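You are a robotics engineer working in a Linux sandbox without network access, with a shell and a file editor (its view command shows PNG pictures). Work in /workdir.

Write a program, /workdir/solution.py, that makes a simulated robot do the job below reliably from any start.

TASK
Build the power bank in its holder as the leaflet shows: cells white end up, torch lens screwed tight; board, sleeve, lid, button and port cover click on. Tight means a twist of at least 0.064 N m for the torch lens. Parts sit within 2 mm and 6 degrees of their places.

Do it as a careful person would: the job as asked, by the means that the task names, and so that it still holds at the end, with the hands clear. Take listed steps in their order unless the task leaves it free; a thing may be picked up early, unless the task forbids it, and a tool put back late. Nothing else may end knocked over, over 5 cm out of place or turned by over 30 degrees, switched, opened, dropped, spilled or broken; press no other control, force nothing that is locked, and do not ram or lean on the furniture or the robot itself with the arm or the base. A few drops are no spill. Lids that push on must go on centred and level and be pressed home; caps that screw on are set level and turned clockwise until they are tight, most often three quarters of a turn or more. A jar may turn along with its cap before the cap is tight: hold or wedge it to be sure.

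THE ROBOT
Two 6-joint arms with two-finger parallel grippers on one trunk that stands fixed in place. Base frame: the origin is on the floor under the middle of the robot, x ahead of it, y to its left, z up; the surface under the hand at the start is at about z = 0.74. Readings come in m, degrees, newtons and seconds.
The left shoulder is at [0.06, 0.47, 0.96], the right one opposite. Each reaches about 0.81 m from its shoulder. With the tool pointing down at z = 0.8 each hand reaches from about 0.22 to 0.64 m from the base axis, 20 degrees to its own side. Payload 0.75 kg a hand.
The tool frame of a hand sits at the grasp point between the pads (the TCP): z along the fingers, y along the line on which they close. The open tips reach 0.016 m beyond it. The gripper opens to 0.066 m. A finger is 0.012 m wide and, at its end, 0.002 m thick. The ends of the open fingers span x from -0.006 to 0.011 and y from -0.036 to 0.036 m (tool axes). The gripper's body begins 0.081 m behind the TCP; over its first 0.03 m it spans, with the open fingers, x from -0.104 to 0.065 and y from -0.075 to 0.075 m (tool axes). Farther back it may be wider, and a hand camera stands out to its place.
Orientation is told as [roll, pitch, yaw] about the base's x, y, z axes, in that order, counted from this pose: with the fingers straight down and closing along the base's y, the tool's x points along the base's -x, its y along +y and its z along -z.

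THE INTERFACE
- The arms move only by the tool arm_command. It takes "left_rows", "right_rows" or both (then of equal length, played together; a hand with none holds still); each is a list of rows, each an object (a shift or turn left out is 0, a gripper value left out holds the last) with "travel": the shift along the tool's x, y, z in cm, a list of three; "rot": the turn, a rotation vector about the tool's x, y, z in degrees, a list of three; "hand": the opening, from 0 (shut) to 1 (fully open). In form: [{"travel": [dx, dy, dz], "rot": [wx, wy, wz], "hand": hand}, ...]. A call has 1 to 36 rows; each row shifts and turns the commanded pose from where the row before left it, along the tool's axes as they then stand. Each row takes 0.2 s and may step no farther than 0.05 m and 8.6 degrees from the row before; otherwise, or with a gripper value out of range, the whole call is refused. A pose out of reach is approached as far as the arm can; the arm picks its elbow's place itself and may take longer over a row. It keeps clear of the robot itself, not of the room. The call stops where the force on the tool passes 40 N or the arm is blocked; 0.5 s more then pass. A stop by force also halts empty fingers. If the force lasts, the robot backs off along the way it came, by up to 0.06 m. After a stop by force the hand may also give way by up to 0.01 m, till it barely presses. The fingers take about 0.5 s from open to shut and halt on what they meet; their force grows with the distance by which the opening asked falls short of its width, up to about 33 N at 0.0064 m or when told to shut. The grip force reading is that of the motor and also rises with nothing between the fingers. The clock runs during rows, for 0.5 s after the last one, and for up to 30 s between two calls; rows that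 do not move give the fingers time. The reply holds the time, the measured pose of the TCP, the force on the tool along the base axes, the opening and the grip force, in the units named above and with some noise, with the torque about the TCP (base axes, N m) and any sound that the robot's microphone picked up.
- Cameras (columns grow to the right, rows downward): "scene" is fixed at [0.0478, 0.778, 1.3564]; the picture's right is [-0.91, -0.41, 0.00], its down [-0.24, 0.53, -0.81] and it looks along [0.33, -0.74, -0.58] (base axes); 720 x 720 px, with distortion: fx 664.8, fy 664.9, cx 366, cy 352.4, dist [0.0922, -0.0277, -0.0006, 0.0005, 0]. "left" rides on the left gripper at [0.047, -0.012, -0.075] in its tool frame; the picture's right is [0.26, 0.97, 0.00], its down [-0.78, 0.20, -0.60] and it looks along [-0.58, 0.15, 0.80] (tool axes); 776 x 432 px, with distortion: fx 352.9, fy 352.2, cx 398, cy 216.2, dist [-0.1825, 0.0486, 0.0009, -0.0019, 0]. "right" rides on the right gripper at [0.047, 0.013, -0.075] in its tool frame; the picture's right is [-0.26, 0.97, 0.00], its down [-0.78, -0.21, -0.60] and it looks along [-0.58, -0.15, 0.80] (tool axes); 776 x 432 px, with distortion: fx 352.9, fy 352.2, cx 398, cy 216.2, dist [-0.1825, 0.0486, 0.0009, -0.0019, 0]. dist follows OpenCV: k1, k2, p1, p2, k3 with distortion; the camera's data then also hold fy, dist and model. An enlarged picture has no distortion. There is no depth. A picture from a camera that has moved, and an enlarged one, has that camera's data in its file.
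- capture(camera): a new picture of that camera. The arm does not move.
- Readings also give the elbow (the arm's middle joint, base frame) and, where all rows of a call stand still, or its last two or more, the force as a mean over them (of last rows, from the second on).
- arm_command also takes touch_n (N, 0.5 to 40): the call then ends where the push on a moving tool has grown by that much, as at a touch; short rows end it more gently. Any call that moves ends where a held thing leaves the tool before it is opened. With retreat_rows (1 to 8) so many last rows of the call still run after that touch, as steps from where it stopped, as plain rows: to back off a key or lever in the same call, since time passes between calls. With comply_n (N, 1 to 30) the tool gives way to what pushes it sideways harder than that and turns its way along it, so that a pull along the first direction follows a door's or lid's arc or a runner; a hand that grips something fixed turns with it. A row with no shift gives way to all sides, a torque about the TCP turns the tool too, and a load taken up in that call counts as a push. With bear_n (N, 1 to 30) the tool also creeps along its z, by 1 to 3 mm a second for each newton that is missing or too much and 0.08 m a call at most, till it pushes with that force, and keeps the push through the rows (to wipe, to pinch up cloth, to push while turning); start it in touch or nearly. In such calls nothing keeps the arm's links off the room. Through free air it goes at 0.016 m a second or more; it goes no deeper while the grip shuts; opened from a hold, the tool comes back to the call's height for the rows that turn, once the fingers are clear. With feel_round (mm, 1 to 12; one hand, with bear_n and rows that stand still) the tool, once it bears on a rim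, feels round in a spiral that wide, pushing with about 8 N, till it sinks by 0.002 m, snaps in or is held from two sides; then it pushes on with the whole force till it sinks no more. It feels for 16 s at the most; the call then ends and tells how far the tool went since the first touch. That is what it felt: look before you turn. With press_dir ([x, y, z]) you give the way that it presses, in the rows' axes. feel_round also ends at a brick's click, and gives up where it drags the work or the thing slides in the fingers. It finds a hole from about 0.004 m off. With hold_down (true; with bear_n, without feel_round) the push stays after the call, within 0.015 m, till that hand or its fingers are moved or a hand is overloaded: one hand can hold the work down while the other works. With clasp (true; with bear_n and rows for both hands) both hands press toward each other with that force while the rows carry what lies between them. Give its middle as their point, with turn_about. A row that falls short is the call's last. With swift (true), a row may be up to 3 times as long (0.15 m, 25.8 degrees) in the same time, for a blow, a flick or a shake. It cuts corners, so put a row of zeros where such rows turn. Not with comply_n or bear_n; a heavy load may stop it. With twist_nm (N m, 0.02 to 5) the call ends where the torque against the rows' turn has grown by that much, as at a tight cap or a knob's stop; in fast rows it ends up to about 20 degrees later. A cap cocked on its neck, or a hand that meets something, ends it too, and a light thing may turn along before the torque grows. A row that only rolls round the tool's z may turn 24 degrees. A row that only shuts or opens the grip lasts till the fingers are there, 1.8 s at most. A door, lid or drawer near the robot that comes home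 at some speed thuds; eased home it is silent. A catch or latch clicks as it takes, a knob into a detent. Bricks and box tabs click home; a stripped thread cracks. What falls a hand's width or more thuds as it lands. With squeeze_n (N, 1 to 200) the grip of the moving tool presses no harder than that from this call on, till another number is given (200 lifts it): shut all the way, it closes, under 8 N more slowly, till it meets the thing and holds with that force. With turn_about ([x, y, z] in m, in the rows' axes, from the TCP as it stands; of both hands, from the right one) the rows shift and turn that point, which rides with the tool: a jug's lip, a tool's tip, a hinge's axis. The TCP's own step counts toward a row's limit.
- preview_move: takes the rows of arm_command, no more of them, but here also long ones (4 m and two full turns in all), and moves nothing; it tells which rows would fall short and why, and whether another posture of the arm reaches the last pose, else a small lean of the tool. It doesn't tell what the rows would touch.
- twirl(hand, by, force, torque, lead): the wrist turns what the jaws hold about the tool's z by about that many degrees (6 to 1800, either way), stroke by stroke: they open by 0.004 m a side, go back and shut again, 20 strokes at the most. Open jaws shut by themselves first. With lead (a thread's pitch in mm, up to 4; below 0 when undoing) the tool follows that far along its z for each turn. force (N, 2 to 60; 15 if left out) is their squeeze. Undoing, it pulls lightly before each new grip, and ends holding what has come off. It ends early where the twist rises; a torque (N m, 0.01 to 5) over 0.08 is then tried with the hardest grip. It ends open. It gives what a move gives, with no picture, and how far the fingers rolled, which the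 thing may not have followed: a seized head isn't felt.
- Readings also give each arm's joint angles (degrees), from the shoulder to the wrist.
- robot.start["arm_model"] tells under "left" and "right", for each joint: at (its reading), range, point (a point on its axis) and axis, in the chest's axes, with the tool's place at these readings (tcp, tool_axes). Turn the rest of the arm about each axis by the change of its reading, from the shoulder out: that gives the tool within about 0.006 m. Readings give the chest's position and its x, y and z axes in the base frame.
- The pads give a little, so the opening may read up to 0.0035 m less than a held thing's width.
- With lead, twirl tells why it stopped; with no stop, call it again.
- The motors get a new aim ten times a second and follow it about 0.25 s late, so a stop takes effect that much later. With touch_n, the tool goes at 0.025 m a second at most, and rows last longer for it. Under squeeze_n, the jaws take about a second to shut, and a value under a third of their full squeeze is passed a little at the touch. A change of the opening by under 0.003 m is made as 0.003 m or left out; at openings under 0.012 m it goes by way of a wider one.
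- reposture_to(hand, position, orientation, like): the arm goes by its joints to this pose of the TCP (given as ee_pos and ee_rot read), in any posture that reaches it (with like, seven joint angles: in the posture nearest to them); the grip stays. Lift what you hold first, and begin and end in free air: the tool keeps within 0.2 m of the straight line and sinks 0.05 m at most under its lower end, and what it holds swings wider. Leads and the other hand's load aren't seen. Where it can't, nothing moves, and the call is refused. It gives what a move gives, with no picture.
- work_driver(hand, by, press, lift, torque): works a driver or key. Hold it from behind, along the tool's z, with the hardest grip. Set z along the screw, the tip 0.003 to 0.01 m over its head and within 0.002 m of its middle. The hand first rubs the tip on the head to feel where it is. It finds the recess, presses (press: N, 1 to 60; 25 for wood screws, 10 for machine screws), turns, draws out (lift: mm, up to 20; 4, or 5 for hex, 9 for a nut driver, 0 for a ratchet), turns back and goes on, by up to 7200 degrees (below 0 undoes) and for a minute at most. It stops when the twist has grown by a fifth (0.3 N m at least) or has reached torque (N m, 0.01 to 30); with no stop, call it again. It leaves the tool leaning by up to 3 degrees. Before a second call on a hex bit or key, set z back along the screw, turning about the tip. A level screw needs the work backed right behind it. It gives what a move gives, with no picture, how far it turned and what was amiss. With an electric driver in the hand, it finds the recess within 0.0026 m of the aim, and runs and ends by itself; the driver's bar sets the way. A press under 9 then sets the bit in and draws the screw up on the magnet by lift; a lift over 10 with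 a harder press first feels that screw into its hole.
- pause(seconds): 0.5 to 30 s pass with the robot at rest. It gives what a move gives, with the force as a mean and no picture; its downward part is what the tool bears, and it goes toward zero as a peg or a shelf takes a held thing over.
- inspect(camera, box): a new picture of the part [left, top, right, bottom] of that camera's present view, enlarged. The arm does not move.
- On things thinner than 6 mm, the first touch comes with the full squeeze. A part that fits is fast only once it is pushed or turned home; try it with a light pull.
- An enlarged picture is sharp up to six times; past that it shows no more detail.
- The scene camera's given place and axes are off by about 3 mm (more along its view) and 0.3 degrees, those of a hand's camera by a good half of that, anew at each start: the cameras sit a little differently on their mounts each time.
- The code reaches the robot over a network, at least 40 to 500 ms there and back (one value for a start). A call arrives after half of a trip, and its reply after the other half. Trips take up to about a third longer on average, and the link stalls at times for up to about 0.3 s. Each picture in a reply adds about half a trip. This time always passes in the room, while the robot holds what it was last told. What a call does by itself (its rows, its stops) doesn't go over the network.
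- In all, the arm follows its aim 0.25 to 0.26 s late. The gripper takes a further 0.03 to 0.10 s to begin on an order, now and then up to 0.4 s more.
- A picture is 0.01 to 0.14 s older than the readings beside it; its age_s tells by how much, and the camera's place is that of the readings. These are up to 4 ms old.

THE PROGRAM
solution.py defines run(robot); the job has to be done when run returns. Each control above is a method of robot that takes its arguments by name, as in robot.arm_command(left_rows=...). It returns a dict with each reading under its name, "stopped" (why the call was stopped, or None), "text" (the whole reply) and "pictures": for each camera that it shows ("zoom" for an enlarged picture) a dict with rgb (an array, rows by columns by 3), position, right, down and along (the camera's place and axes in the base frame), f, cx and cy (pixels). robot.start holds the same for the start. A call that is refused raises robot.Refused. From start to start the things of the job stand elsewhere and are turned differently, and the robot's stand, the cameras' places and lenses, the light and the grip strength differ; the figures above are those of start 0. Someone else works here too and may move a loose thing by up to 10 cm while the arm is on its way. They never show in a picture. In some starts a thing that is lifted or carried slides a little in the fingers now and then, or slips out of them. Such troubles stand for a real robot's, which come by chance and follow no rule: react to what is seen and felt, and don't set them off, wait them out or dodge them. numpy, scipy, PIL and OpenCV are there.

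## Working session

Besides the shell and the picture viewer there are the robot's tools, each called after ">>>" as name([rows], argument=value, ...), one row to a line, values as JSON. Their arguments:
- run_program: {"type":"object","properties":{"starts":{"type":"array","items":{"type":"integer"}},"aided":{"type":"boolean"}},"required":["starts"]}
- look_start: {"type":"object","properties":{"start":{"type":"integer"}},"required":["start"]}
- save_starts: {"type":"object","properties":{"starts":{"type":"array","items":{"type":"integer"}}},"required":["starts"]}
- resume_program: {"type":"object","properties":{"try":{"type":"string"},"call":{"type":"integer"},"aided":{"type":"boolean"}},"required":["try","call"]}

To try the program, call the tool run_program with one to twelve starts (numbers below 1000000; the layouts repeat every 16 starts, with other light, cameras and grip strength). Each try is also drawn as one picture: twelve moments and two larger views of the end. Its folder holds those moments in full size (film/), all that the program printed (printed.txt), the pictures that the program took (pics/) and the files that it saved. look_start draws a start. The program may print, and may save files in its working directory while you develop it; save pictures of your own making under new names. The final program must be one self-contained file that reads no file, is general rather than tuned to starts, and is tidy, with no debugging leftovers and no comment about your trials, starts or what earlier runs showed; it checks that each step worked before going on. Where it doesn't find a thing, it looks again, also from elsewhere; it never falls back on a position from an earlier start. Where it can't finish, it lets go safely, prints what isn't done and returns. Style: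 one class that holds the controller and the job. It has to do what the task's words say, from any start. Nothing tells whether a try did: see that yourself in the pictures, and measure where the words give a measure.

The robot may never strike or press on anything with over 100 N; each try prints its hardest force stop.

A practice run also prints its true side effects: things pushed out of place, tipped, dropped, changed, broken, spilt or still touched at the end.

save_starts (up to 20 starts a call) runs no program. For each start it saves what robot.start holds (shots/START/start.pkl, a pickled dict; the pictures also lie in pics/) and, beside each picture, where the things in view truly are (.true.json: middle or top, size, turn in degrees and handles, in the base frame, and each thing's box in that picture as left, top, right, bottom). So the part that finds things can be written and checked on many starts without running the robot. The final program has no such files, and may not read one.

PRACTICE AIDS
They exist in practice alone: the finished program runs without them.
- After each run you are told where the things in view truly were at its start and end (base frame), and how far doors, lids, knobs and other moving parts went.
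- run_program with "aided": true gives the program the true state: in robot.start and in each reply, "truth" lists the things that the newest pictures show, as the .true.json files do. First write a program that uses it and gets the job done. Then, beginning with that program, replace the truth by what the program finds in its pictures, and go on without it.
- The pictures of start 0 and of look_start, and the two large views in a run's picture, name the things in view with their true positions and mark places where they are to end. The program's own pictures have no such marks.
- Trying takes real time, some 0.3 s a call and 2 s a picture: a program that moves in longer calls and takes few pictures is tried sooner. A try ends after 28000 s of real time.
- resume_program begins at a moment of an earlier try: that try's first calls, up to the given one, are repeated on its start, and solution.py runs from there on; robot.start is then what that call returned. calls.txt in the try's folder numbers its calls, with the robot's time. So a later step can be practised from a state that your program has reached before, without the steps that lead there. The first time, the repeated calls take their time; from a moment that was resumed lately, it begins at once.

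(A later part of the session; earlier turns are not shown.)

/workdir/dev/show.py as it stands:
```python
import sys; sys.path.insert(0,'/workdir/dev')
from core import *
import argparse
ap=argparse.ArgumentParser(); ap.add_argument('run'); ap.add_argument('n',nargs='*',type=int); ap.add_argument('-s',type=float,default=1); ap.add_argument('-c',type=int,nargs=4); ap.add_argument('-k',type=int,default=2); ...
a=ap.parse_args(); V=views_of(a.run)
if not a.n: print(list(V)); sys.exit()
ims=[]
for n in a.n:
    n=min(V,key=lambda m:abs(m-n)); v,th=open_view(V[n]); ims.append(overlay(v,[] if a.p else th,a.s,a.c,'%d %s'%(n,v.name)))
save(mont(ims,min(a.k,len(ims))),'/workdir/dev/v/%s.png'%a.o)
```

```bash
cd /workdir; cat src/b_shapes.py; sed -n 1,151p src/e_find.py; ls runs | tail -14
```

```text
# ---------------------------------------------------------------- shapes
# A shape is a list of pieces, in mm, with its origin under its middle and x along its length.
# An edge carries a tint: weights of log R, G, B that give more on its inner side than on its outer,
# or just something else if the tint is EITHER.

BRIGHT, DARK = (0.33, 0.34, 0.33), (-0.33, -0.34, -0.33)
RED, UNRED = (1, -1, 0), (-1, 1, 0)
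PALE, UNPALE = (0, 0, 1), (0, 0, -1)
METAL, BLACK = (1, 0, 0), (-1, 0, 0)
BLUE, GREEN, YELLOW, NAVY = (-1, 0, 1), (-1, 1, 0), (0.5, 0.5, -1), (-0.8, -0.3, 0.4)
EITHER = (0.25, 0.5, 0.25)


def oblong(length, width, corner=0.0, at=(0, 0), step=2.0):
    """Points and outward normals along the straight sides of a rectangle."""
    points, normals = [], []
    for normal, offset, span in (((1, 0), length, width), ((-1, 0), length, width),
                                 ((0, 1), width, length), ((0, -1), width, length)):
        half = span / 2 - corner - 0.8
        along = np.linspace(-half, half, max(2, int(round(span / step - 0.1))))
        points.append(np.array(normal) * offset / 2 + np.outer(along, normal[::-1]) + at)
        normals.append(np.tile(normal, (len(along), 1)))
    return np.vstack(points), np.vstack(normals).astype(float)


def circles(diameter, places=((0, 0),), count=20, gap=0.0):
    """Points and outward normals round circles, leaving out what lies within gap of their x axis."""
    angle = (np.arange(count) + 0.5) * 2 * np.pi / count
    normals = np.c_[np.cos(angle), np.sin(angle)]
    normals = normals[np.abs(normals[:, 1]) >= gap]
    return np.vstack([normals * diameter / 2 + p for p in places]), np.tile(normals, (len(places), 1))


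def raised(xy, z):
    return np.c_[xy, np.full(len(xy), float(z))]


def top_edge(loop, z, outline, crease=None):
    """The edge of a top face: outline where the side face is hidden, crease where it shows."""
    side = raised(loop[1], 0)
    return Record(kind="edge", point=raised(loop[0], z) * MM, out=side, face=np.tile(UP, (len(side), 1)),
                  other=side, tints=(outline, crease))


def hole_edge(loop, z, near, far):
    """The edge of an opening in a top face: near where its wall is hidden, far where the wall shows."""
    edge = top_edge(loop, z, near, far)
    edge.other = -edge.out
    return edge


def marking(loop, z, tint):
    return top_edge(loop, z, tint, tint)


def foot_edge(loop, z, tint):
    side = raised(loop[1], 0)
    down = np.tile(-UP, (len(side), 1))
    return Record(kind="edge", point=raised(loop[0], z) * MM, out=down, face=side, other=down, tints=(tint, None))


def turned_in(loop):
    return loop[0], -loop[1]


def flanks(diameter, low, high, tint, places=((0, 0),), step=2.0):
    """The outline of upright cylinders, which depends on the view."""
    heights = np.linspace(low, high, max(2, int(round((high - low) / step - 0.1))))
    return Record(kind="flank", axis=np.array([(x, y, z) for x, y in places for z in heights]) * MM,
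                  radius=diameter / 2 * MM, tints=(tint, None))


def corners(length, width, corner=0.0):
    return [(sx * (length / 2 - corner), sy * (width / 2 - corner)) for sx, sy in ((1, 1), (-1, 1), (-1, -1), (1, -1))]


def prism(normals, offsets, low, high, at):
    normals = np.vstack([raised(normals, 0), UP, -UP])
    return Record(kind="solid", normals=normals, offsets=(np.r_[offsets, high, -low] + normals[:, :2] @ at) * MM)


def block(length, width, low, high, corner=0.0, at=(0, 0)):
    angle = np.arange(8) * np.pi / 4
    normals = np.c_[np.cos(angle), np.sin(angle)]
    return prism(normals, np.abs(normals) @ (length / 2 - corner, width / 2 - corner) + corner, low, high, at)


def walls(length, width, low, high, thick, corner=0.0):
    return ([block(length - corner, thick, low, high, at=(0, side * (width - thick) / 2)) for side in (1, -1)]
            + [block(thick, width - corner, low, high, at=(side * (length - thick) / 2, 0)) for side in (1, -1)])


def drum(diameter, low, high, at=(0, 0)):
    angle = np.arange(16) * np.pi / 8
    return prism(np.c_[np.cos(angle), np.sin(angle)], np.full(16, 0.49 * diameter), low, high, at)


def flanged_rim(rim, high, flange, low, tint):
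    """The outline of a rim on a slightly wider flange: whichever of the two sticks out."""
    upper, lower = top_edge(rim, high, tint), top_edge(flange, low, tint)
    slope = np.arctan2(flange[0][0, 0] - rim[0][0, 0], high - low)
    upper.other, lower.face = (edge.out * np.cos(slope) + UP * np.sin(slope) for edge in (upper, lower))
    return [upper, lower]


HOLES = [(21.0 * i, 21.0 * j) for j in (0.5, -0.5) for i in range(-2, 3)]
SCREWS = corners(144, 74)
POSTS = [(34, 0), (-34, 0)]
BOSS = [(-38, 0)]
PORTS = [(28, 0), (42, 0)]
BARE_HOLDER = [top_edge(circles(5.7, SCREWS, 12), 6.85, BLUE), foot_edge(circles(5.7, SCREWS, 12), 6.2, BLUE),
               block(91, 68, 0, 8), block(132, 40, 0, 8)]
TRAY = [*flanged_rim(oblong(110.9, 47.8, 2), 17.45, oblong(114.4, 51.4, 3), 12, DARK),
        hole_edge(oblong(108, 45, 1), 17.45, None, DARK), *walls(110.9, 47.8, 5, 17.45, 1.5)]
SHAPES = {
    "holder": BARE_HOLDER + TRAY,
    "tray": TRAY,
    "rack": [
        top_edge(oblong(184.4, 76.2, step=4), 17, BLUE, BRIGHT), foot_edge(oblong(184.4, 76.2, step=4), 0, BLUE),
        marking(circles(19, [(36 * i, 19 * j) for i in range(-2, 3) for j in (1, -1)], 10), 17, DARK), block(184.4, 76.2, 0, 17)],
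    "blue": [
        top_edge(oblong(106.1, 43.1), 1.3, BLUE), foot_edge(oblong(106.1, 43.1), 0, BLUE),
        marking(circles(11.9, HOLES, gap=0.55), 1.85, METAL), block(106.1, 43.1, 0, 1.3)],
    "deep": [
        top_edge(oblong(107, 44), 24, RED, BRIGHT), foot_edge(oblong(107, 44), 0, RED), marking(circles(18.9, HOLES), 24, DARK),
        flanks(0.1, 2, 22, RED, corners(107, 44)), block(107, 44, 0, 24)],
    "cell": [
        flanks(17.8, 3, 62, GREEN), foot_edge(circles(17.8), 0.5, GREEN), marking(circles(14.5), 64.6, METAL),
        top_edge(circles(17.7), 64.3, GREEN), drum(17.8, 0, 64.6)],
    "shallow": [
        marking(circles(12.8, HOLES), 9.3, DARK), foot_edge(oblong(106.8, 43.9), 0, BLUE), top_edge(oblong(105.8, 43.4, 2), 11.3, BLUE),
        block(106.8, 43.9, 0, 9.3), *walls(105.8, 43.4, 0, 11.3, 2.2)],
    "red": [
        top_edge(oblong(99.9, 37.9), 1.6, RED), foot_edge(oblong(99.9, 37.9), 0, RED), marking(circles(5, HOLES, 10), 1.75, UNRED),
        top_edge(oblong(23.3, 11.4), 9.8, BLACK), foot_edge(oblong(23.3, 11.4), 1.6, BLACK), top_edge(circles(5.7, POSTS, 12), 9.8, UNRED),
        block(99.9, 37.9, 0, 1.6), block(23.3, 11.4, 0, 9.8), *[drum(5.7, 0, 9.8, at) for at in POSTS]],
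    "board": [
        top_edge(oblong(96, 38, 2), 5.7, GREEN), foot_edge(oblong(96, 38, 2), 4.1, GREEN),
        top_edge(circles(13.8, BOSS), 10, RED), marking(circles(5.1, BOSS, 14), 10.9, YELLOW),
        top_edge(oblong(17.3, 11.6, at=(7, 0)), 11.3, RED), foot_edge(oblong(17.3, 11.6, at=(7, 0)), 5.7, RED),
        *[top_edge(oblong(5.6, 13, at=at), 14, RED) for at in PORTS], *[block(5.6, 13, 5, 14, at=at) for at in PORTS],
        block(96, 38, 4.1, 5.7, 2), block(17.3, 11.6, 5, 11.3, at=(7, 0)), drum(13.8, 5, 10, BOSS[0]), block(6, 6, 5, 10, at=(-12, 0))],
    "sleeve": [
        top_edge(oblong(114.4, 51.4, 3), 81.8, BLUE, PALE), marking(oblong(111, 48, 2), 81.8, UNPALE),
        foot_edge(oblong(114.4, 51.4, 3), 0, BLUE), foot_edge(turned_in(oblong(111, 48, 2)), 0, NAVY),
        flanks(6, 3, 79, BLUE, corners(114.4, 51.4, 3)), *walls(114.4, 51.4, 0, 81.8, 1.6, 3)],
    "lid": [
        top_edge(oblong(114.3, 51.4, 3), 16, DARK, BRIGHT), foot_edge(oblong(114.3, 51.4, 3), 3.1, DARK),
        top_edge(circles(18, BOSS, 24), 22, BRIGHT), marking(circles(5.9, BOSS, 16), 22.1, YELLOW),
        top_edge(circles(13.6, [(-12, 0)]), 16, DARK), top_edge(oblong(24.7, 16.7, at=(35, 0)), 16, DARK),
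        block(114.3, 51.4, 3.1, 16, 3), drum(18, 0, 22, BOSS[0])],
    "lens": [marking(circles(20.3, count=32), 12, EITHER), top_edge(circles(27.1, count=40), 12, PALE, PALE), drum(27.1, 0, 12)],
    "cover": [
        top_edge(oblong(28.05, 20.2, 1, step=1), 8.3, PALE), foot_edge(oblong(28.05, 20.2, 1, step=1), 5.2, PALE),
        block(28.05, 20.2, 5.2, 8.3, 1)],
    "button": [
        top_edge(circles(12.8, count=32), 8.5, RED), foot_edge(circles(12.8, count=32), 0, RED), flanks(12.8, 1, 8, RED, step=1),
        drum(12.8, 0, 9)],
}


# ---------------------------------------------------------------- finding things by colour

TABLE = 0.74
PLAN_STEP = 0.002
PLAN = np.stack(np.meshgrid(np.arange(0.12, 0.86, PLAN_STEP), np.arange(-0.64, 0.64, PLAN_STEP), indexing="ij"), -1)

# Log brightness, red over green and green over blue, against the table's wood, with their tolerances.
COLOURS = {
    "wood": ((-0.1, 0.0, 0.0), (0.3, 0.055, 0.075)),
    "blue": ((-0.3, -0.53, -0.78), (0.35, 0.12, 0.14)),
    "red": ((-0.3, 0.73, -0.25), (0.4, 0.2, 0.16)),
    "orange": ((-0.4, 0.36, 0.35), (0.7, 0.14, 0.22)),
    "green": ((-0.5, -0.82, -0.08), (0.45, 0.2, 0.12)),
    "white": ((0.55, -0.24, -0.35), (0.2, 0.08, 0.08)),
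    "pale": ((0.25, -0.23, -0.31), (0.25, 0.07, 0.08)),
    "grey": ((0.0, -0.28, -0.45), (0.25, 0.07, 0.09)),
    "navy": ((-1.1, -0.42, -0.65), (0.5, 0.17, 0.17)),
    "black": ((-1.1, -0.25, -0.41), (0.4, 0.1, 0.11)),
}


def wood_colour(views):
    """The log colour of the table, which fills most of the upper part of these pictures."""
    level = np.log(np.vstack([view.rgb[:140:3, ::3].reshape(-1, 3) for view in views]) + 8.0)
    wood = np.log([158, 125, 84])
    for width in (0.2, 0.1, 0.06):
        hue = np.diff(level - wood, axis=1)
        near = (np.abs(hue) < width).all(1) & (np.abs((level - wood).mean(1)) < 0.6)
        if near.any():
            wood = np.median(level[near], axis=0)
    return wood


def colour_match(view, colour):
    """For each pixel that the fingers leave free, how well it has the colour (0 to 1)."""
    if view.tones is None:
        coarse = np.stack(np.meshgrid(np.arange(2, view.size[0], 4.0), np.arange(2, view.size[1], 4.0)), -1)
        hidden = blocked(to_rays(view, coarse).reshape(-1, 3), np.zeros(3), view.screens).reshape(coarse.shape[:2])
        level = np.log(cv2.GaussianBlur(view.rgb.astype(np.float32), (0, 0), 0.7) + 8) - view.wood
        tones = np.dstack([level.mean(-1), -np.diff(level, axis=-1)])
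        tones[cv2.resize(hidden.astype(np.uint8), tuple(map(int, view.size))) > 0] = 2
        view.tones = np.clip(np.round(tones * 64) + 128, 0, 255).astype(np.uint8)
    centre, tolerance = COLOURS[colour]
    table = ((((np.arange(256)[:, None] - 128) / 64 - centre) / tolerance) ** 2).astype(np.float32)
    distance = cv2.transform(cv2.LUT(view.tones, table[None]), np.ones((1, 3), np.float32))
    return 1 / (1 + (distance / 5) ** 2)


def from_above(view, colour, height):
    """The colour's match over the plan of the table, for what lies at a height above it."""
    coarse = PLAN[1::5, 1::5] + PLAN_STEP
    pixels = project(view, np.dstack([coarse, np.full(coarse.shape[:2], TABLE + height)])).astype(np.float32)
    pixels = cv2.resize(pixels, (5 * pixels.shape[1], 5 * pixels.shape[0]))[:PLAN.shape[0], :PLAN.shape[1]]
    return cv2.remap(colour_match(view, colour), pixels, None, cv2.INTER_LINEAR, borderMode=cv2.BORDER_CONSTANT, borderValue=0)


def stencil(length, width, yaw, sign):
    """Weights over the plan's grid that count for an oblong (a disc where both sizes are equal) and against its surroundings."""
    radius = int(np.hypot(length + 12, width + 12) * MM / PLAN_STEP / 2) + 1
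    steps = np.arange(-radius, radius + 1) * PLAN_STEP / MM
    xy = np.stack(np.meshgrid(steps, steps, indexing="ij"), -1) @ rot_z(yaw)[:2, :2]
    outside = np.linalg.norm(xy, axis=-1) - length / 2 if length == width else (np.abs(xy) - (length / 2, width / 2)).max(-1)

    def within(distance):
        return np.clip(0.5 - distance * MM / PLAN_STEP, 0, 1)

    body = within(outside) - sign.hollow * within(outside + 4)
    against = [within(outside - 6) - within(outside)]
    if sign.dots:
        against.append(within(np.linalg.norm(xy[:, :, None] - HOLES, axis=-1).min(-1) - sign.dots / 2))
        body -= against[-1]
    return (body / body.sum() - sum(0.6 * part / part.sum() for part in against)).astype(np.float32)


def patches(view, sign, most):
    """The places and turns at which a picture best shows a sign."""
    layers = [from_above(view, colour, height * MM) for colour, height, _, _ in sign.patches]
    rows, columns = np.nonzero(layers[0] > 0.5)
    if len(rows) < 5:
        return []
    box = np.s_[max(rows.min() - 40, 0):rows.max() + 40, max(columns.min() - 40, 0):columns.max() + 40]
    yaws = [0.0] if all(length == width for _, _, length, width in sign.patches) else np.arange(0, np.pi, 10 * DEG)
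    scores = np.array([np.mean([cv2.filter2D(layer[box], -1, stencil(length, width, yaw, sign), borderType=cv2.BORDER_CONSTANT)
                                for layer, (_, _, length, width) in zip(layers, sign.patches)], axis=0) for yaw in yaws])
    best, found = scores.max(0), []
    while len(found) < most and best.max() > 0.25:
        at = np.unravel_index(best.argmax(), best.shape)
        found.append(Record(score=best[at], place=PLAN[box][at], yaw=yaws[scores[(slice(None),) + at].argmax()]))
        best[np.linalg.norm(PLAN[box] - found[-1].place, axis=-1) < 0.75 * sign.patches[0][3] * MM] = 0
    return found


def sign(*patches, foot=0.0, rise=1.5, tilt=1.0, hollow=False, dots=0):
    """How a thing shows from above: (colour, height, length, width) of its patches, and how it may stand, in mm and degrees."""
    return Record(patches=patches, hollow=hollow, dots=dots, foot=TABLE + foot * MM, spread=spread_of((30, 30, rise), (tilt, tilt, 8)))


SIGNS = {
    "deep": sign(("orange", 24, 107, 44), ("orange", 0, 107, 44)),
    "blue": sign(("blue", 12, 106, 43), foot=11, rise=5),
    "red": sign(("red", 12, 100, 38), foot=11, rise=5),
    "holder": sign(("black", 14, 111, 48), rise=0.1, tilt=0.1),
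    "shallow": sign(("white", 10, 107, 44), dots=10),
    "rack": sign(("pale", 17, 184, 76), rise=0.3, tilt=0.3),
    "sleeve": sign(("navy", 79, 114, 51), ("navy", 4, 114, 51), hollow=True),
    "lid": sign(("black", 13, 114, 51)),
    "board": sign(("green", 9, 96, 38), foot=3, rise=4, tilt=3),
    "cell": sign(("white", 67, 14, 14), ("green", 45, 18, 18), ("green", 28, 18, 18), foot=2, rise=2.5, tilt=0.7),
    "lens": sign(("white", 12, 22, 22)),
    "button": sign(("red", 7, 13, 13)),
    "cover": sign(("grey", 8, 28, 20)),
}

ROOM_STEP = 0.003
ROOM = np.stack(np.meshgrid(*[np.arange(-40, 41)] * 2, np.arange(1, 40), indexing="ij"), -1) * ROOM_STEP
LYING = pose(rot_y(np.pi / 2), (-0.0325, 0, 0.009))
UPENDED = pose(rot_y(np.pi), (0, 0, 0.0646))


def pointing(axes):
    """Rotations that turn z into the given directions and keep y level."""
    level = unit(np.cross(UP, axes) + (0, 1e-9, 0))
    return np.stack([np.cross(level, axes), level, axes], -1)


def best_rod(volume):
    """The score, middle and direction of the cell that best fills what scores high in a volume over the ROOM's grid."""
    random = np.random.default_rng(0)
    inside = np.vstack([raised(np.vstack([circles(12, count=6)[0], (0, 0)]), z) for z in np.linspace(-28, 28, 9)]) * MM
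    smooth = uniform_filter(volume, 4)
    middles = ROOM.reshape(-1, 3)[np.argsort(-smooth.ravel())[:600]]
    axes = np.zeros_like(middles)
    for shift, turn in zip(np.geomspace(0.005, 0.0005, 10), np.r_[1, np.geomspace(0.3, 0.015, 9)]):
        picks = random.integers(len(middles), size=3000)
        middles, axes = middles[picks] + shift * random.normal(size=(3000, 3)), unit(axes[picks] + turn * random.normal(size=(3000, 3)))
        points = middles[:, None] + np.einsum("hij,pj->hpi", pointing(axes), inside)
        scores = map_coordinates(volume, np.moveaxis(points - ROOM[0, 0, 0], -1, 0) / ROOM_STEP, order=1, cval=-1).mean(1)
        best = np.argsort(-scores)[:60]
        middles, axes = middles[best], axes[best]
    return scores.max(), middles[0], axes[0]


def whiteness(view, where, others):
    """How much a picture shows the top of a cell as its white end; None if it doesn't show it."""
    ring = apply(where, raised(circles(11, count=12)[0], KINDS["cell"].size[2] + 0.5) * MM)
    pixels = project(view, ring)
    if unit(view.pose[:3, 3] - ring[0]) @ where[:3, 2] < 0.3 or not in_picture(view, pixels).all() or out_of_sight(view, ring, others).any():
        return None
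    return np.median((np.log(sample(view.rgb, pixels) + 8.0) - view.wood).mean(1))
030_start74
030_start75
031_start80
031_start81
031_start82
031_start83
031_start84
031_start85
031_start86
031_start87
031_start88
031_start89
031_start90
031_start91
```

```bash
cd /workdir; cat dev/g.sh dev/lg.sh; for s in 87 88 91 86 81 85 83; do echo "== $s"; grep -n "PRINT" runs/031_start$s/log.txt | cut -c1-120 | head -14; done
```

```text
#!/bin/bash
# g.sh RUN_DIR [cols] : main events
grep -E "PLAN|REL|SEC|PRINT|ROUND|FOUND|AUDIT|ends|thud|DRAG|refused" runs/$1/log.txt | sed 's/ cpu .*//' | cut -c1-${2:-150}
#!/bin/bash
# lg.sh RUN FROM_PATTERN [lines]
sed -n "/$2/,\$p" runs/$1/log.txt | grep -v "look [lr]  *$" | cut -c1-${4:-190} | head -${3:-70}
== 87
70:PRINT Trying again: the cell left the fingers.
234:PRINT Trying again: the cell doesn't go in.
249:PRINT While putting it aside: the cell isn't where it should be.
493:PRINT Trying again: the sleeve doesn't go in.
581:PRINT Trying again: the sleeve doesn't go in.
672:PRINT Trying again: the sleeve doesn't go in.
764:PRINT Trying again: the sleeve doesn't go on.
853:PRINT Trying again: the sleeve doesn't go in.
== 88
88:PRINT Trying again: the deep doesn't go in.
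287:PRINT Trying again: the cell doesn't go in.
450:PRINT Trying again: the sleeve left the fingers.
648:PRINT The power bank is built.
== 91
652:PRINT The power bank is built.
== 86
57:PRINT Trying again: no hand can bring the blue to its place.
503:PRINT The power bank is built.
== 81
66:PRINT Trying again: the cell left the fingers.
122:PRINT Trying again: the cell left the fingers.
261:PRINT Trying again: the fingers missed the shallow.
291:PRINT Trying again: the red left the fingers.
384:PRINT Trying again: the sleeve left the fingers.
438:PRINT Giving up: the sleeve is nowhere to be seen. Not fitted: sleeve, lid, lens, cover, button.
== 85
215:PRINT Trying again: the shallow isn't where it should be.
507:PRINT The power bank is built.
== 83
444:PRINT The power bank is built.
```

```bash
cd /workdir; sed -n 160,262p runs/031_start87/log.txt | cut -c1-170
```

```text
329 520s look l deep:136/0.90/2 cell:81/0.88/0 hand[-1.3 0.6 0.4 -0.5 -1.3 0.0]
    f 330 [-0.4 -0.6 19.2 -0.3 0.1 75.1] F [-0.5 0.7 0.5]
    f 331 [-0.3 -0.8 13.3 -0.4 0.1 75.1] F [0.3 -0.7 0.3]
    f 332 [-1.8 -2.1 9.1 -0.8 0.4 75.2] F [-3.3 2.7 -0.1]
334 526s look l deep:113/0.86/2 cell:69/0.81/0 
334 526s REL cell [-0.5 -0.1 -0.2 0.1 0.2 0.0] 
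334 526s PLAN cell [500.3 253.4 739.4 0.0 0.1 -3.7] left direct cost 3.2 lean -32 at [-0.0 0.0 58.3] cpu 0.3
337 534s look l deep:150/0.98/3 cell:70/0.99/3 
339 536s look l deep?:9/1.00/0 rack:126/0.97/18 cell:93/0.92/2 
340 538s steer 1 [-0.5 0.0 -0.5 0.2 -0.1 -0.2]
341 539s attach cell width 16.9 32.2
343 540s look l deep:143/0.99/4 cell:86/0.97/1 hand[-0.9 0.4 -0.5 -1.0 0.1 -0.1]
346 548s look l deep?:3/0.67/0 cell:86/0.83/0 hand[-0.7 0.4 -0.6 -0.9 0.1 -0.1]
348 550s look l deep:71/0.75/1 cell:85/0.72/1 hand[-1.0 0.4 -0.5 -1.2 -0.0 -0.1]
350 552s look l deep:87/0.79/1 cell:81/0.77/5 hand[-2.3 0.2 0.4 -1.2 2.0 0.6]
    f 351 [-0.6 -0.5 21.8 -0.2 0.1 44.3] F [-2.4 1.8 4.0]
    f 352 [0.6 1.4 21.8 0.2 -0.2 44.4] F [-0.3 0.2 5.1]
    f 353 [1.5 2.4 21.1 0.5 -0.5 44.5] F [1.9 -1.0 8.7]
    f 354 [1.6 2.4 20.9 0.3 -0.7 44.6] F [-2.1 0.3 11.0]
    f 355 [-0.8 -1.3 24.9 -0.3 0.3 43.9] F [0.7 -0.1 -2.9]
356 560s look l deep:129/0.74/2 cell:81/0.78/3 hand[-3.4 -0.0 0.8 -0.7 0.4 0.5]
    f 357 [-0.6 2.2 21.2 0.3 -0.1 44.5] F [0.7 -1.4 5.8]
    f 358 [-0.5 0.9 21.3 -0.0 0.0 44.4] F [-2.8 2.6 5.0]
360 565s look l deep:124/0.77/6 cell:81/0.74/1 hand[-3.7 -0.1 0.8 -0.5 -0.1 0.2]
    f 361 [-0.3 0.7 21.1 0.1 0.0 44.5] F [-2.1 1.6 3.6]
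    f 362 [0.2 0.9 21.0 0.2 -0.1 44.7] F [1.0 -1.3 4.3]
    f 363 [1.0 -0.2 20.9 -0.0 -0.1 44.4] F [-3.2 2.9 4.4]
365 572s look l deep:120/0.81/12 cell:79/0.77/1 hand[-4.0 -0.2 0.9 -0.4 0.1 0.1]
    f 366 [-0.7 -1.2 20.7 -0.0 0.1 44.4] F [-3.0 2.6 4.1]
    f 367 [-0.2 0.0 20.6 0.0 0.1 44.5] F [-2.8 2.6 3.7]
    f 368 [0.4 -0.1 20.6 -0.1 -0.0 44.5] F [-2.8 3.0 4.7]
370 579s look l deep:116/0.78/5 cell:81/0.75/0 hand[-4.0 -0.3 0.9 -0.4 0.1 0.0]
    f 371 [-0.6 -0.8 21.3 0.0 -0.1 44.6] F [-4.3 4.1 4.6]
    f 372 [0.1 0.1 21.0 -0.1 0.0 44.7] F [-5.5 3.9 5.2]
    f 373 [0.8 -0.0 21.1 -0.1 -0.1 44.7] F [-2.7 2.2 4.9]
375 586s look l deep:116/0.79/9 cell:80/0.79/0 hand[-4.0 -0.3 0.9 -0.4 0.3 0.0]
    f 376 [-0.0 0.5 21.0 0.1 0.0 44.7] F [-0.4 0.5 4.5]
    f 377 [0.7 0.0 20.9 -0.1 0.0 44.6] F [-4.4 3.1 5.3]
    f 378 [0.0 -0.7 21.2 -0.0 -0.1 44.7] F [-1.3 0.4 4.3]
    f 379 [-0.9 -2.9 24.9 -0.7 0.5 44.6] F [0.6 -0.1 -2.1]
380 593s look l deep:127/0.82/7 cell:79/0.76/0 hand[-4.3 -0.3 0.9 -0.3 -0.8 -0.0]
    f 381 [0.9 1.3 21.0 0.3 -0.1 44.9] F [-1.9 2.1 4.1]
    f 382 [-0.1 -0.1 21.1 0.1 0.0 44.9] F [-1.8 2.4 4.9]
    f 383 [-0.4 -0.5 21.2 0.1 -0.0 45.0] F [-2.2 1.7 5.1]
    f 384 [-1.8 -2.7 25.0 -0.4 0.4 44.9] F [1.1 -1.0 -3.0]
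385 600s look l deep:124/0.84/12 cell:80/0.70/3 hand[-3.3 -0.3 0.0 -0.2 -3.1 0.4]
    f 386 [2.8 0.3 21.8 0.2 -0.2 44.0] F [-1.1 0.6 4.2]
    f 387 [-0.9 0.1 20.7 0.1 -0.0 44.3] F [0.9 -0.4 2.5]
    f 388 [-1.6 -1.1 17.2 -0.3 0.1 44.4] F [-0.4 0.1 0.3]
    f 389 [-1.4 -1.1 12.5 -0.1 -0.1 44.5] F [1.0 -1.8 0.7]
    f 390 [-2.1 -2.2 9.7 -0.3 0.1 44.4] F [-0.1 0.3 0.8]
392 609s look l deep:80/0.68/10 cell:64/0.81/3 cell:64/0.94/17 
392 609s REL cell [5.1 6.7 -3.6 3.0 -2.4 -0.5] 
392 609s PLAN cell [581.8 23.9 747.2 -2.4 -3.0 -90.4] NONE cpu 0.4
392 609s PLAN cell [573.2 294.6 743.1 0.1 0.1 3.0] left direct cost 3.0 lean -32 at [-0.0 0.0 58.3] cpu 0.3
395 616s look l deep:42/0.88/3 cell:73/0.96/0 
397 618s look l deep:27/0.78/1 cell:77/0.87/2 
398 620s steer 1 [0.3 0.2 0.6 -0.0 -0.2 0.1]
399 621s attach cell width 16.8 31.6
401 622s look l deep:37/0.86/4 cell:80/0.99/0 hand[-0.6 0.4 -0.2 -0.8 0.0 -0.0]
404 629s look l deep?:3/1.00/0 cell:82/0.82/0 hand[-0.8 0.5 -0.0 -0.7 -0.0 -0.0]
406 631s look l deep?:1/0.00/0 cell:79/0.76/8 hand[-1.5 0.7 -0.9 -2.1 -4.9 1.1]
408 634s look l deep?:0/0.00/0 cell:81/0.69/5 hand[0.3 0.5 -2.8 -2.6 -5.9 2.0]
413 641s look l deep?:0/0.00/0 cell:77/0.68/7 hand[1.0 0.5 -4.4 -3.7 -9.7 3.3]
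418 649s look l cell:75/0.75/3 hand[1.7 0.5 -3.8 -4.1 -11.3 4.0]
423 657s look l cell:71/0.82/4 hand[0.8 0.6 -3.7 -4.6 -15.2 4.0]
428 664s look l cell:69/0.80/2 hand[0.6 0.7 -4.3 -5.1 -17.6 4.3]
433 672s look l cell:47/0.85/0 hand[-2.0 0.9 -5.1 -5.8 -24.0 3.6]
438 680s look l cell:46/0.80/5 hand[-2.5 0.9 -8.8 -7.2 -27.9 4.0]
443 688s look l cell:45/0.82/6 hand[-3.5 1.0 -9.8 -8.2 -32.6 5.5]
448 696s look l cell:39/0.90/1 hand[-6.1 1.3 -10.2 -9.4 -40.9 4.4]
453 704s look l cell:42/0.90/3 hand[-6.3 1.2 -13.8 -10.1 -45.6 4.3]
458 711s look l cell:44/0.89/5 hand[-6.6 1.2 -16.1 -10.9 -50.7 4.8]
463 719s look l cell:44/0.93/5 hand[-6.9 1.2 -17.1 -11.9 -55.5 5.2]
PRINT Trying again: the cell doesn't go in.
   ! 469 ['left hand out of reach, approached as far as the arm can: row 9 (row 9: joint 6 at its end (1 is at the should']
471 733s look l cell:44/0.98/4 hand[-6.7 1.1 -18.2 -12.7 -59.4 5.4]
   ! 472 ['left hand out of reach, approached as far as the arm can: row 5 (row 5: joint 6 at its end (1 is at the should']
474 736s look l board?:28/0.50/1 cell:44/0.95/0 hand[-7.0 1.2 -18.1 -12.8 -60.0 5.3]
   ! 475 ['left hand out of reach, approached as far as the arm can: row 7 (row 7: joint 6 at its end (1 is at the should']
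477 739s look l red?:112/0.54/4 board?:137/0.46/2 cell:44/0.98/0 hand[-7.0 1.2 -18.1 -12.7 -59.7 5.3]
   ! 478 ['left hand out of reach, approached as far as the arm can: row 1 (row 1: joint 6 at its end (1 is at the should']
   ! 480 ['left hand out of reach, approached as far as the arm can: row 1 (row 1: joint 6 at its end (1 is at the should']
   ! 482 ['left hand out of reach, approached as far as the arm can: row 1 (row 1: joint 6 at its end (1 is at the should']
   ! 484 ['left hand out of reach, approached as far as the arm can: row 1 (row 1: joint 6 at its end (1 is at the should']
   ! 486 ['left hand out of reach, approached as far as the arm can: row 1 (row 1: joint 4, 6 at its end (1 is at the sho']
   ! 488 ['left hand out of reach, approached as far as the arm can: row 1 (row 1: joint 4, 6 at its end (1 is at the sho']
492 751s look l board?:130/0.38/3 cell?:5/0.60/12 
494 752s look l board?:27/0.48/5 
PRINT While putting it aside: the cell isn't where it should be.
495 754s ROUND cell [406.0 -80.0 740.0 0.0 0.0 0.0]
501 774s look r deep:205/0.91/0 rack:226/0.97/15 cell:50/0.62/20 
504 780s look r deep:192/0.96/1 
507 787s look r deep:213/0.94/5 
510 793s look r deep:227/0.92/3 
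513 801s look r deep:219/0.90/1 
513 801s FOUND [400.8 -85.3 740.3 0.0 0.1 0.0] cpu 2
513 801s PLAN cell [400.8 -85.3 740.3 0.0 0.1 0.0] left direct cost 2.9 lean -24 at [0.0 0.0 58.6] cpu 0.4
520 821s look l deep:70/0.59/3 cell:88/0.93/0 
522 823s look l deep:47/0.55/1 cell:98/0.88/2 
523 825s steer 1 [-0.1 -1.3 1.1 -0.1 -0.1 -0.2]
524 826s attach cell width 16.8 32.5
526 828s look l deep:59/0.64/0 cell:80/0.94/1 hand[-0.5 0.6 0.6 0.2 -0.9 0.0]
```

```bash
cd /workdir; python3 dev/show.py runs/031_start87 350 385 392 395 404 408 -s 1 -k 2
```

```text
(no output)
```

View /workdir/dev/v/a.png

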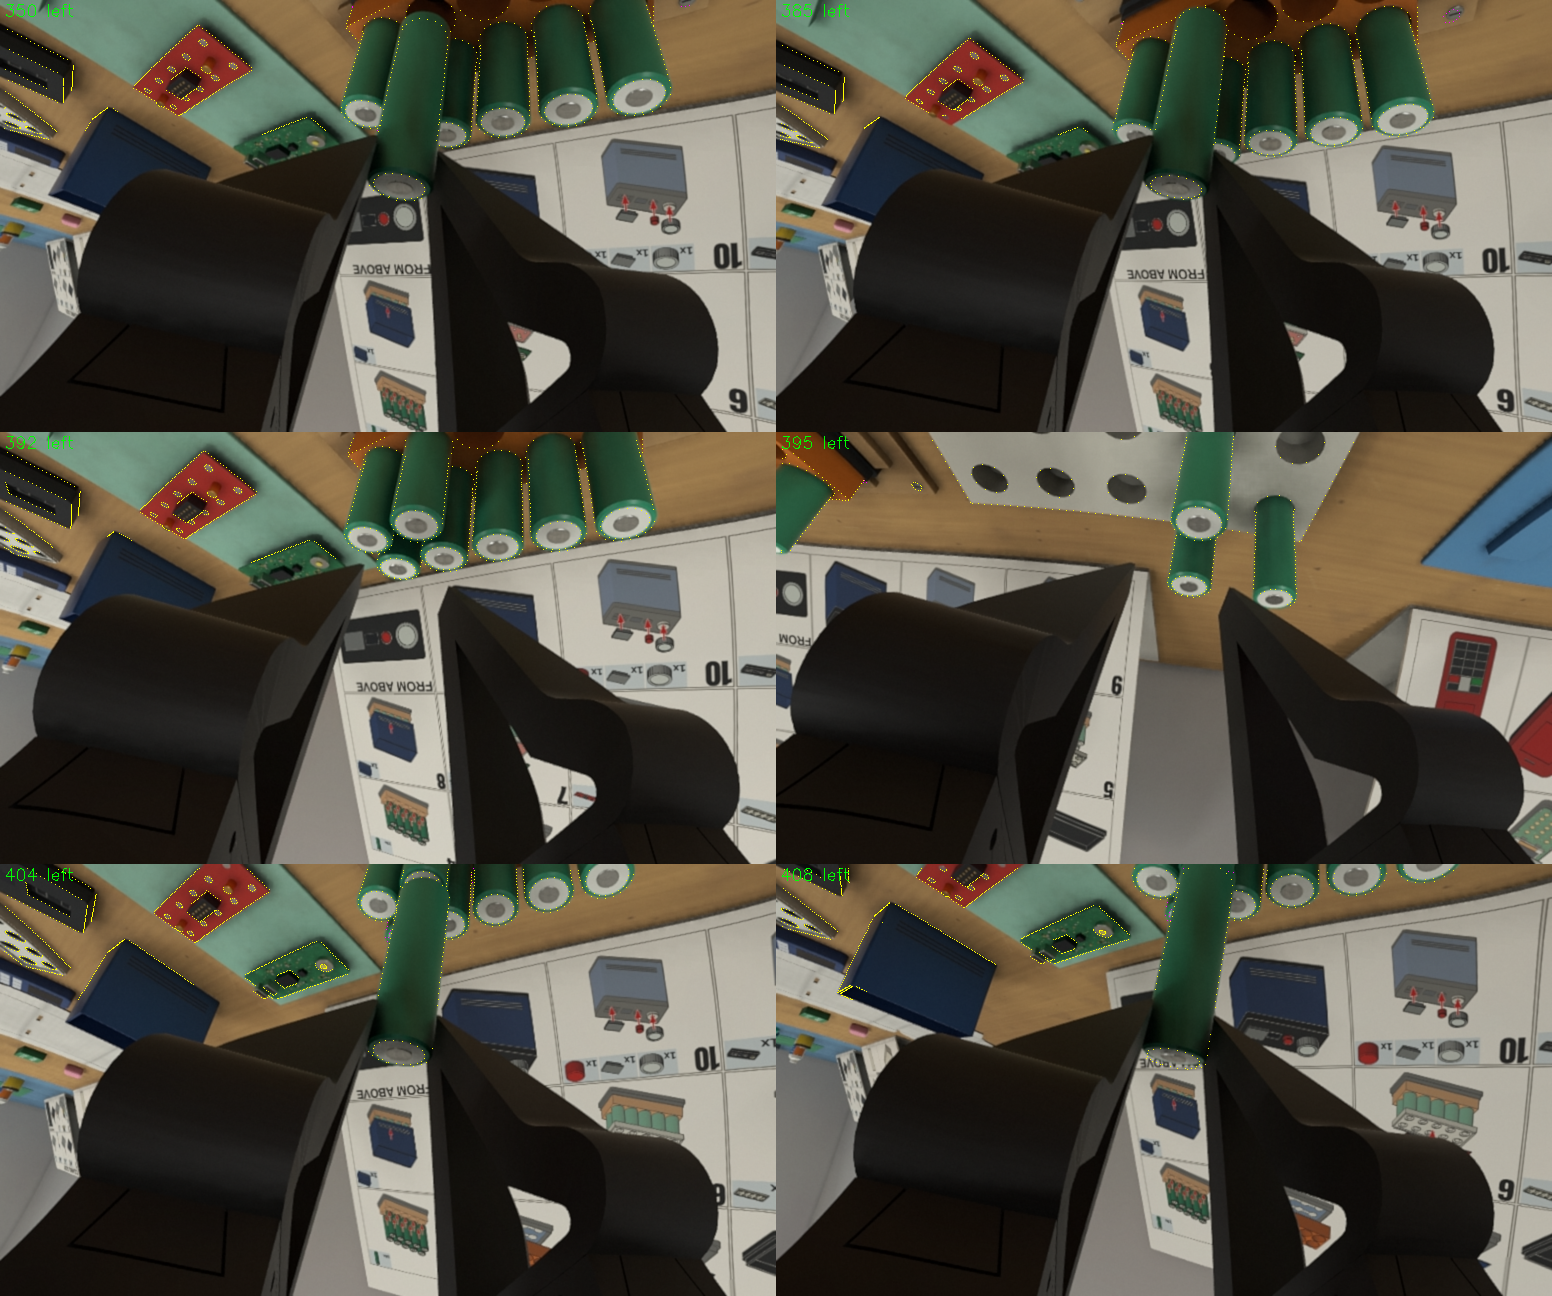

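```bash
cd /workdir; cat dev/k29.py; cat dev/k25.py; sed -n 1,207p src/a_geom.py | grep -n "^def \|^class " 
```

```text
# in-hand change from attach to the first and to the third look, in the tool's axes about the part's origin
import sys,re; sys.path.insert(0,'/workdir/dev')
from core import *
import collections
R=collections.defaultdict(list)
for d in sys.argv[1:]:
    seq=None
    for l in open(d+'/log.txt'):
        m=re.search(r'attach (\w+)',l)
        if m: seq=[]; R[m.group(1)].append(seq)
        m=re.search(r'^(\d+) .*look .* hand\[(.*)\]',l)
        if m: seq.append(np.array(m.group(2).split(),float))
for k,v in R.items():
    v=[s for s in v if len(s)>=3]
    A=np.array([s[0] for s in v]); B=np.array([s[2]-s[0] for s in v])
    mad=lambda X:1.48*np.median(np.abs(X-np.median(X,0)),0)
    print('%-8s %3d first'%(k,len(v)),fmt(np.median(A,0)),'+-',fmt(mad(A)),'then',fmt(np.median(B,0)),'+-',fmt(mad(B)))
import sys,re,numpy as np
for d in sys.argv[1:]:
    last=None; kind=None; seq=[]
    def flush():
        if len(seq)>1:
            H=np.array([s[2] for s in seq]); J=np.diff(np.vstack([np.zeros(6),H]),axis=0)
            big=(np.linalg.norm(J[:,:3],axis=1)>2.5)|(np.linalg.norm(J[:,3:5] if kind in('cell','lens','button') else J[:,3:],axis=1)>6)
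            for i in np.flatnonzero(big)[:2]:
                print(d[-2:],kind,'n',seq[i][0],'i',i,'jump',np.round(J[i],1).tolist(),'|',' '.join(s[1] for s in seq[max(i-1,0):i+3]),'| end',H[-1].tolist())
    for l in open(d+'/log.txt'):
        m=re.search(r'attach (\w+)',l)
        if m: flush(); kind=m.group(1); seq=[]
        m=re.search(r'^(\d+) .*look .* hand\[(.*)\]',l)
        if m:
            own=re.findall(kind+r'(\??:\S+)',l)
            seq.append((int(m.group(1)),'|'.join(own),np.array(m.group(2).split(),float)))
    flush()
17:def changed(record, **fields):
23:def rotation(vector):
27:def rotation_vector(R):
35:def rot_x(a):
40:def rot_y(a):
45:def rot_z(a):
50:def pose(R=None, p=(0, 0, 0)):
58:def flat_pose(x, y, z, yaw=0.0):
62:def inverse(T):
66:def apply(T, points):
70:def shifted(T, by):
74:def nudged(T, twist):
79:def difference(A, B):
84:def lever(origin, point):
91:def turned_axes(T):
96:def spread_of(shift, turn):
101:def yaw_of(T):
105:def tilt_of(T):
109:def wrap(angle, period=2 * np.pi):
113:def unit(v):
118:def skew(v):
122:def orthonormal(R):
127:def between(A, B, step, turn):
144:def forward(shoulder, q):
158:def jacobian(shoulder, q, at=None):
164:def spare_reach(shoulder, wrist):
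173:def wrist_of(T):
177:def drawn_in(shoulder, T, spare=0.0):
182:def joints_for(shoulder, T):
194:def read_pose(reply, hand):
199:def read_angles(T):
205:def camera_pose(picture):
```

```bash
cd /workdir; sed -n 20,100p runs/031_start88/log.txt | cut -c1-150 | grep -v "look [lr]  *$" | head -75; echo; sed -n 225,290p runs/031_start88/log.txt | grep -v "^    f" | cut -c1-150
```

```text
83 131s PLAN deep [387.0 -58.9 739.5 0.0 -0.0 59.0] right direct cost 0.9 lean -8 at [0.0 0.0 18.0] cpu 1.7
86 137s look r deep:173/0.99/0 tray:220/0.88/3 
88 139s look r deep:83/1.00/2 tray:242/0.88/2 
88 139s PLAN deep [386.9 -58.9 739.5 0.0 -0.0 59.0] right direct cost 0.9 lean -8 at [0.0 0.0 18.0] cpu 1.7
91 147s look r deep:257/0.99/1 tray:138/0.83/2 
93 149s look r deep:278/0.98/1 tray:116/0.81/0 
95 151s look r deep:299/0.99/0 tray:93/0.87/1 
98 156s steer 3 [0.5 1.1 2.3 0.3 -0.3 0.1] [-0.9 -1.2 -1.0 -0.3 0.2 -0.1]
99 158s attach deep width 42.8 33.1
101 159s look r deep:290/0.96/2 tray:89/0.89/9 hand[-0.5 0.5 -0.5 0.1 0.0 0.0]
104 165s look r deep:291/0.97/0 tray?:0/0.00/0 hand[-0.4 0.5 -0.5 -0.0 -0.0 0.0]
106 167s look r deep:291/0.97/0 tray?:0/0.00/0 hand[-0.4 0.5 -0.5 -0.0 -0.0 0.0]
108 168s look r deep:291/0.99/0 tray?:0/0.00/0 hand[-0.4 0.5 -0.5 -0.1 -0.0 0.0]
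    f 109 [1.2 -1.0 4.5 -0.3 -0.3 -179.9] F [-3.8 -3.5 4.0]
    f 110 [0.6 -0.5 4.3 -0.2 -0.1 180.0] F [-2.7 -2.5 8.9]
    f 111 [0.5 -0.3 4.2 -0.2 -0.1 180.0] F [-2.2 -3.2 11.9]
    f 112 [0.4 -0.1 4.1 -0.2 -0.1 180.0] F [0.1 0.1 16.6]
114 176s look r deep:291/0.99/0 rack:76/0.99/18 tray?:0/0.00/0 hand[-0.4 0.5 -0.6 -0.1 -0.2 0.0]
    f 115 [-0.8 0.9 3.3 -0.0 -0.1 180.0] F [-0.7 -0.9 3.9]
    f 116 [-1.6 1.8 3.1 0.1 0.1 180.0] F [-5.0 -5.1 9.9]
    f 117 [-1.6 2.1 3.0 -0.0 0.0 180.0] F [-5.8 -7.1 13.6]
    f 118 [-1.7 2.1 3.0 0.2 0.1 179.9] F [0.0 0.2 15.8]
120 183s look r deep:291/0.99/0 tray?:0/0.00/0 hand[-0.5 0.5 -0.6 -0.1 -0.5 0.0]
    f 121 [-1.0 0.3 4.1 -0.1 -0.0 -179.8] F [-0.2 0.9 5.3]
123 186s look r deep:291/0.99/0 tray?:0/0.00/0 hand[-0.5 0.5 -0.6 -0.1 -0.5 -0.0]
    f 124 [-1.1 1.0 4.5 0.1 0.1 179.8] F [-2.6 -3.4 5.9]
    f 125 [0.6 -0.3 4.2 0.0 -0.1 180.0] F [-3.6 -3.5 5.0]
    f 126 [-0.3 0.5 4.2 0.1 -0.0 179.9] F [-3.9 -3.0 6.5]
128 193s look r deep:290/0.99/0 tray?:0/0.00/0 hand[-0.5 0.5 -0.6 -0.1 -0.7 -0.0]
    f 129 [-0.2 0.1 4.3 0.2 -0.1 180.0] F [-0.1 -0.4 7.1]
    f 130 [-0.5 0.3 4.3 0.2 0.0 180.0] F [-0.1 -0.7 6.5]
    f 131 [-0.1 -0.3 4.3 0.0 -0.1 179.9] F [-2.4 -1.0 5.6]
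133 200s look r deep:289/0.99/0 tray?:0/0.00/0 hand[-0.5 0.5 -0.6 -0.1 -0.8 -0.0]
    f 134 [0.5 1.7 4.5 0.3 0.1 179.8] F [0.9 1.5 5.6]
    f 135 [1.2 0.4 4.4 0.1 -0.0 -180.0] F [-2.6 -4.1 6.0]
    f 136 [0.9 0.5 4.3 0.2 -0.0 -180.0] F [-4.0 -5.1 6.7]
138 207s look r deep:289/0.98/0 cell?:51/0.53/1 tray?:0/0.00/0 hand[-0.5 0.5 -0.6 -0.1 -0.9 -0.0]
    f 139 [0.5 -1.1 3.7 0.1 0.1 179.9] F [-0.8 -2.2 5.0]
    f 140 [-0.8 0.3 3.7 -0.1 -0.1 180.0] F [-1.0 -0.3 4.8]
    f 141 [0.0 -1.9 3.6 -0.2 -0.0 179.9] F [-3.2 -3.6 5.4]
143 214s look r deep:289/0.99/0 tray?:0/0.00/0 hand[-0.5 0.5 -0.6 -0.1 -1.1 -0.0]
    f 144 [-0.9 -0.4 4.3 0.2 0.0 -179.8] F [-2.1 -2.1 5.4]
    f 145 [-1.9 0.2 4.4 0.1 0.0 -179.7] F [-4.0 -2.9 6.4]
    f 146 [0.0 -1.8 4.3 -0.0 0.0 -179.8] F [-3.9 -3.3 5.5]
148 221s look r deep:288/0.98/0 tray?:0/0.00/0 hand[-0.5 0.5 -0.6 -0.1 -1.2 -0.0]
    f 149 [-1.0 0.2 4.2 0.2 0.0 -179.8] F [-0.2 -0.2 6.6]
    f 150 [-0.9 0.2 4.1 -0.0 -0.1 180.0] F [-4.8 -4.4 7.8]
    f 151 [1.0 -1.1 4.4 0.2 0.0 179.8] F [-3.4 -3.9 8.5]
153 228s look r deep:288/0.99/0 tray?:0/0.00/0 hand[-0.5 0.5 -0.6 -0.2 -1.3 -0.0]
    f 154 [0.6 0.3 4.2 -0.1 -0.0 180.0] F [-3.6 -2.6 6.4]
    f 155 [-0.2 1.0 4.4 0.0 0.1 179.8] F [-3.3 -4.7 8.3]
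    f 156 [0.6 0.7 4.3 0.1 0.1 179.8] F [-4.1 -3.6 6.7]
158 235s look r deep:288/0.99/0 tray?:0/0.00/0 hand[-0.6 0.5 -0.6 -0.2 -1.5 -0.0]
    f 159 [-1.2 0.6 4.4 -0.0 -0.0 -179.7] F [-0.8 -1.1 4.7]
    f 160 [0.2 -1.0 4.2 0.2 0.1 -179.8] F [-5.1 -3.7 7.8]
    f 161 [-0.4 0.3 4.1 -0.1 0.0 -179.8] F [-4.1 -3.3 6.0]
163 242s look r deep:287/0.99/0 tray?:0/0.00/0 hand[-0.6 0.5 -0.6 -0.2 -1.8 -0.0]
    f 164 [0.0 -0.3 4.3 0.2 0.0 179.8] F [-3.1 -3.0 6.8]
    f 165 [0.7 0.4 4.0 -0.0 0.1 179.9] F [1.1 -0.7 9.1]
    f 166 [0.0 1.7 4.2 0.0 0.1 -179.9] F [-4.8 -6.0 8.2]
168 249s look r deep:287/0.99/0 tray?:0/0.00/0 hand[-0.7 0.5 -0.6 -0.2 -2.0 -0.0]
    f 169 [1.5 -1.1 4.5 0.2 -0.0 180.0] F [-2.5 -3.4 6.5]
    f 170 [1.6 -1.5 4.5 -0.0 -0.0 180.0] F [-3.7 -2.8 5.9]
    f 171 [-1.2 1.5 4.5 0.2 -0.0 180.0] F [1.2 0.2 7.3]
173 256s look r deep:287/0.98/0 tray?:0/0.00/0 hand[-0.7 0.5 -0.6 -0.2 -2.1 -0.0]
    f 174 [1.0 -0.4 4.6 0.3 0.0 179.8] F [-1.9 -1.6 5.8]
    f 175 [-0.1 0.1 4.4 -0.0 -0.1 179.8] F [-3.4 -3.9 6.8]
    f 176 [-0.4 -0.1 4.3 -0.0 -0.0 180.0] F [-0.4 -1.8 7.5]
PRINT Trying again: the deep doesn't go in.
180 274s look r deep:278/0.93/12 tray:46/0.87/0 hand[-0.7 0.5 3.8 -0.1 -2.2 -0.1]
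182 277s look r deep:278/1.00/0 tray:56/0.98/2 hand[-0.6 0.4 3.8 -0.1 -2.3 -0.1]
184 278s look r deep:278/1.00/0 tray:56/0.98/0 hand[-0.7 0.4 3.7 -0.1 -2.3 -0.1]
    f 185 [1.0 0.3 -0.4 0.0 -0.0 -0.0] F [-1.0 -1.9 6.3]
    f 186 [-1.0 -0.3 -3.6 -0.1 0.5 -0.0] F [-1.0 -0.5 1.1]
188 283s look r deep:288/1.00/0 tray:70/0.99/1 

393 613s attach cell width 16.7 32.7
395 614s look l cell:83/0.95/0 deep?:7/1.00/1 hand[-0.3 0.5 -0.1 -0.7 0.2 -0.1]
398 621s look l cell:84/0.82/0 deep?:1/1.00/0 hand[0.0 0.4 -0.4 -0.6 0.2 -0.1]
400 623s look l cell:82/0.74/2 deep:64/0.73/5 hand[-2.0 1.1 1.2 0.1 2.2 0.8]
402 624s look l cell:72/0.92/1 deep:129/0.77/0 hand[-3.6 1.9 2.5 0.2 2.5 0.8]
408 632s look l cell:82/0.74/1 deep:132/0.76/2 hand[-4.0 2.0 2.3 0.2 1.5 0.4]
412 637s look l cell:82/0.78/1 deep:110/0.74/2 hand[-3.7 1.8 2.0 -0.1 0.4 0.2]
417 644s look l cell:82/0.70/0 deep:121/0.83/10 hand[-4.0 2.0 2.1 -0.4 0.4 0.1]
422 651s look l cell:82/0.78/0 deep:120/0.81/8 hand[-4.1 2.1 2.1 -0.4 0.4 0.1]
427 658s look l cell:82/0.67/0 deep:118/0.77/3 hand[-3.5 1.8 1.7 -0.7 -0.0 0.4]
432 665s look l cell:82/0.76/0 deep:116/0.77/2 hand[-3.9 2.0 2.0 -0.4 0.1 0.3]
437 672s look l cell:82/0.73/0 deep:117/0.78/6 hand[-3.9 2.0 2.0 -0.3 0.3 0.3]
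442 678s look l cell:82/0.79/0 deep:113/0.69/4 hand[-4.0 2.0 2.1 -0.3 0.1 0.3]
447 686s look l cell:82/0.73/0 deep:116/0.72/2 hand[-4.0 2.0 2.1 -0.2 0.3 0.3]
452 692s look l cell:82/0.73/0 deep:109/0.72/7 hand[-4.3 2.1 2.2 -0.3 0.2 0.2]
457 700s look l cell:82/0.71/0 deep:117/0.74/8 hand[-4.2 2.1 2.2 -0.2 0.4 0.2]
462 706s look l cell:82/0.71/0 deep:121/0.75/2 hand[-4.0 1.9 1.9 -0.4 -0.2 0.3]
PRINT Trying again: the cell doesn't go in.
469 724s look l cell:82/0.87/3 cell:27/1.00/16 deep:34/0.88/12 hand[-2.8 1.3 1.2 -0.1 -0.5 0.7]
471 726s look l cell:78/0.94/3 deep:19/0.95/2 hand[-2.5 1.1 0.7 -1.1 -2.4 3.0]
473 727s look l cell:77/0.88/0 deep?:7/1.00/2 hand[-2.4 1.0 0.6 -1.1 -2.5 3.1]
```

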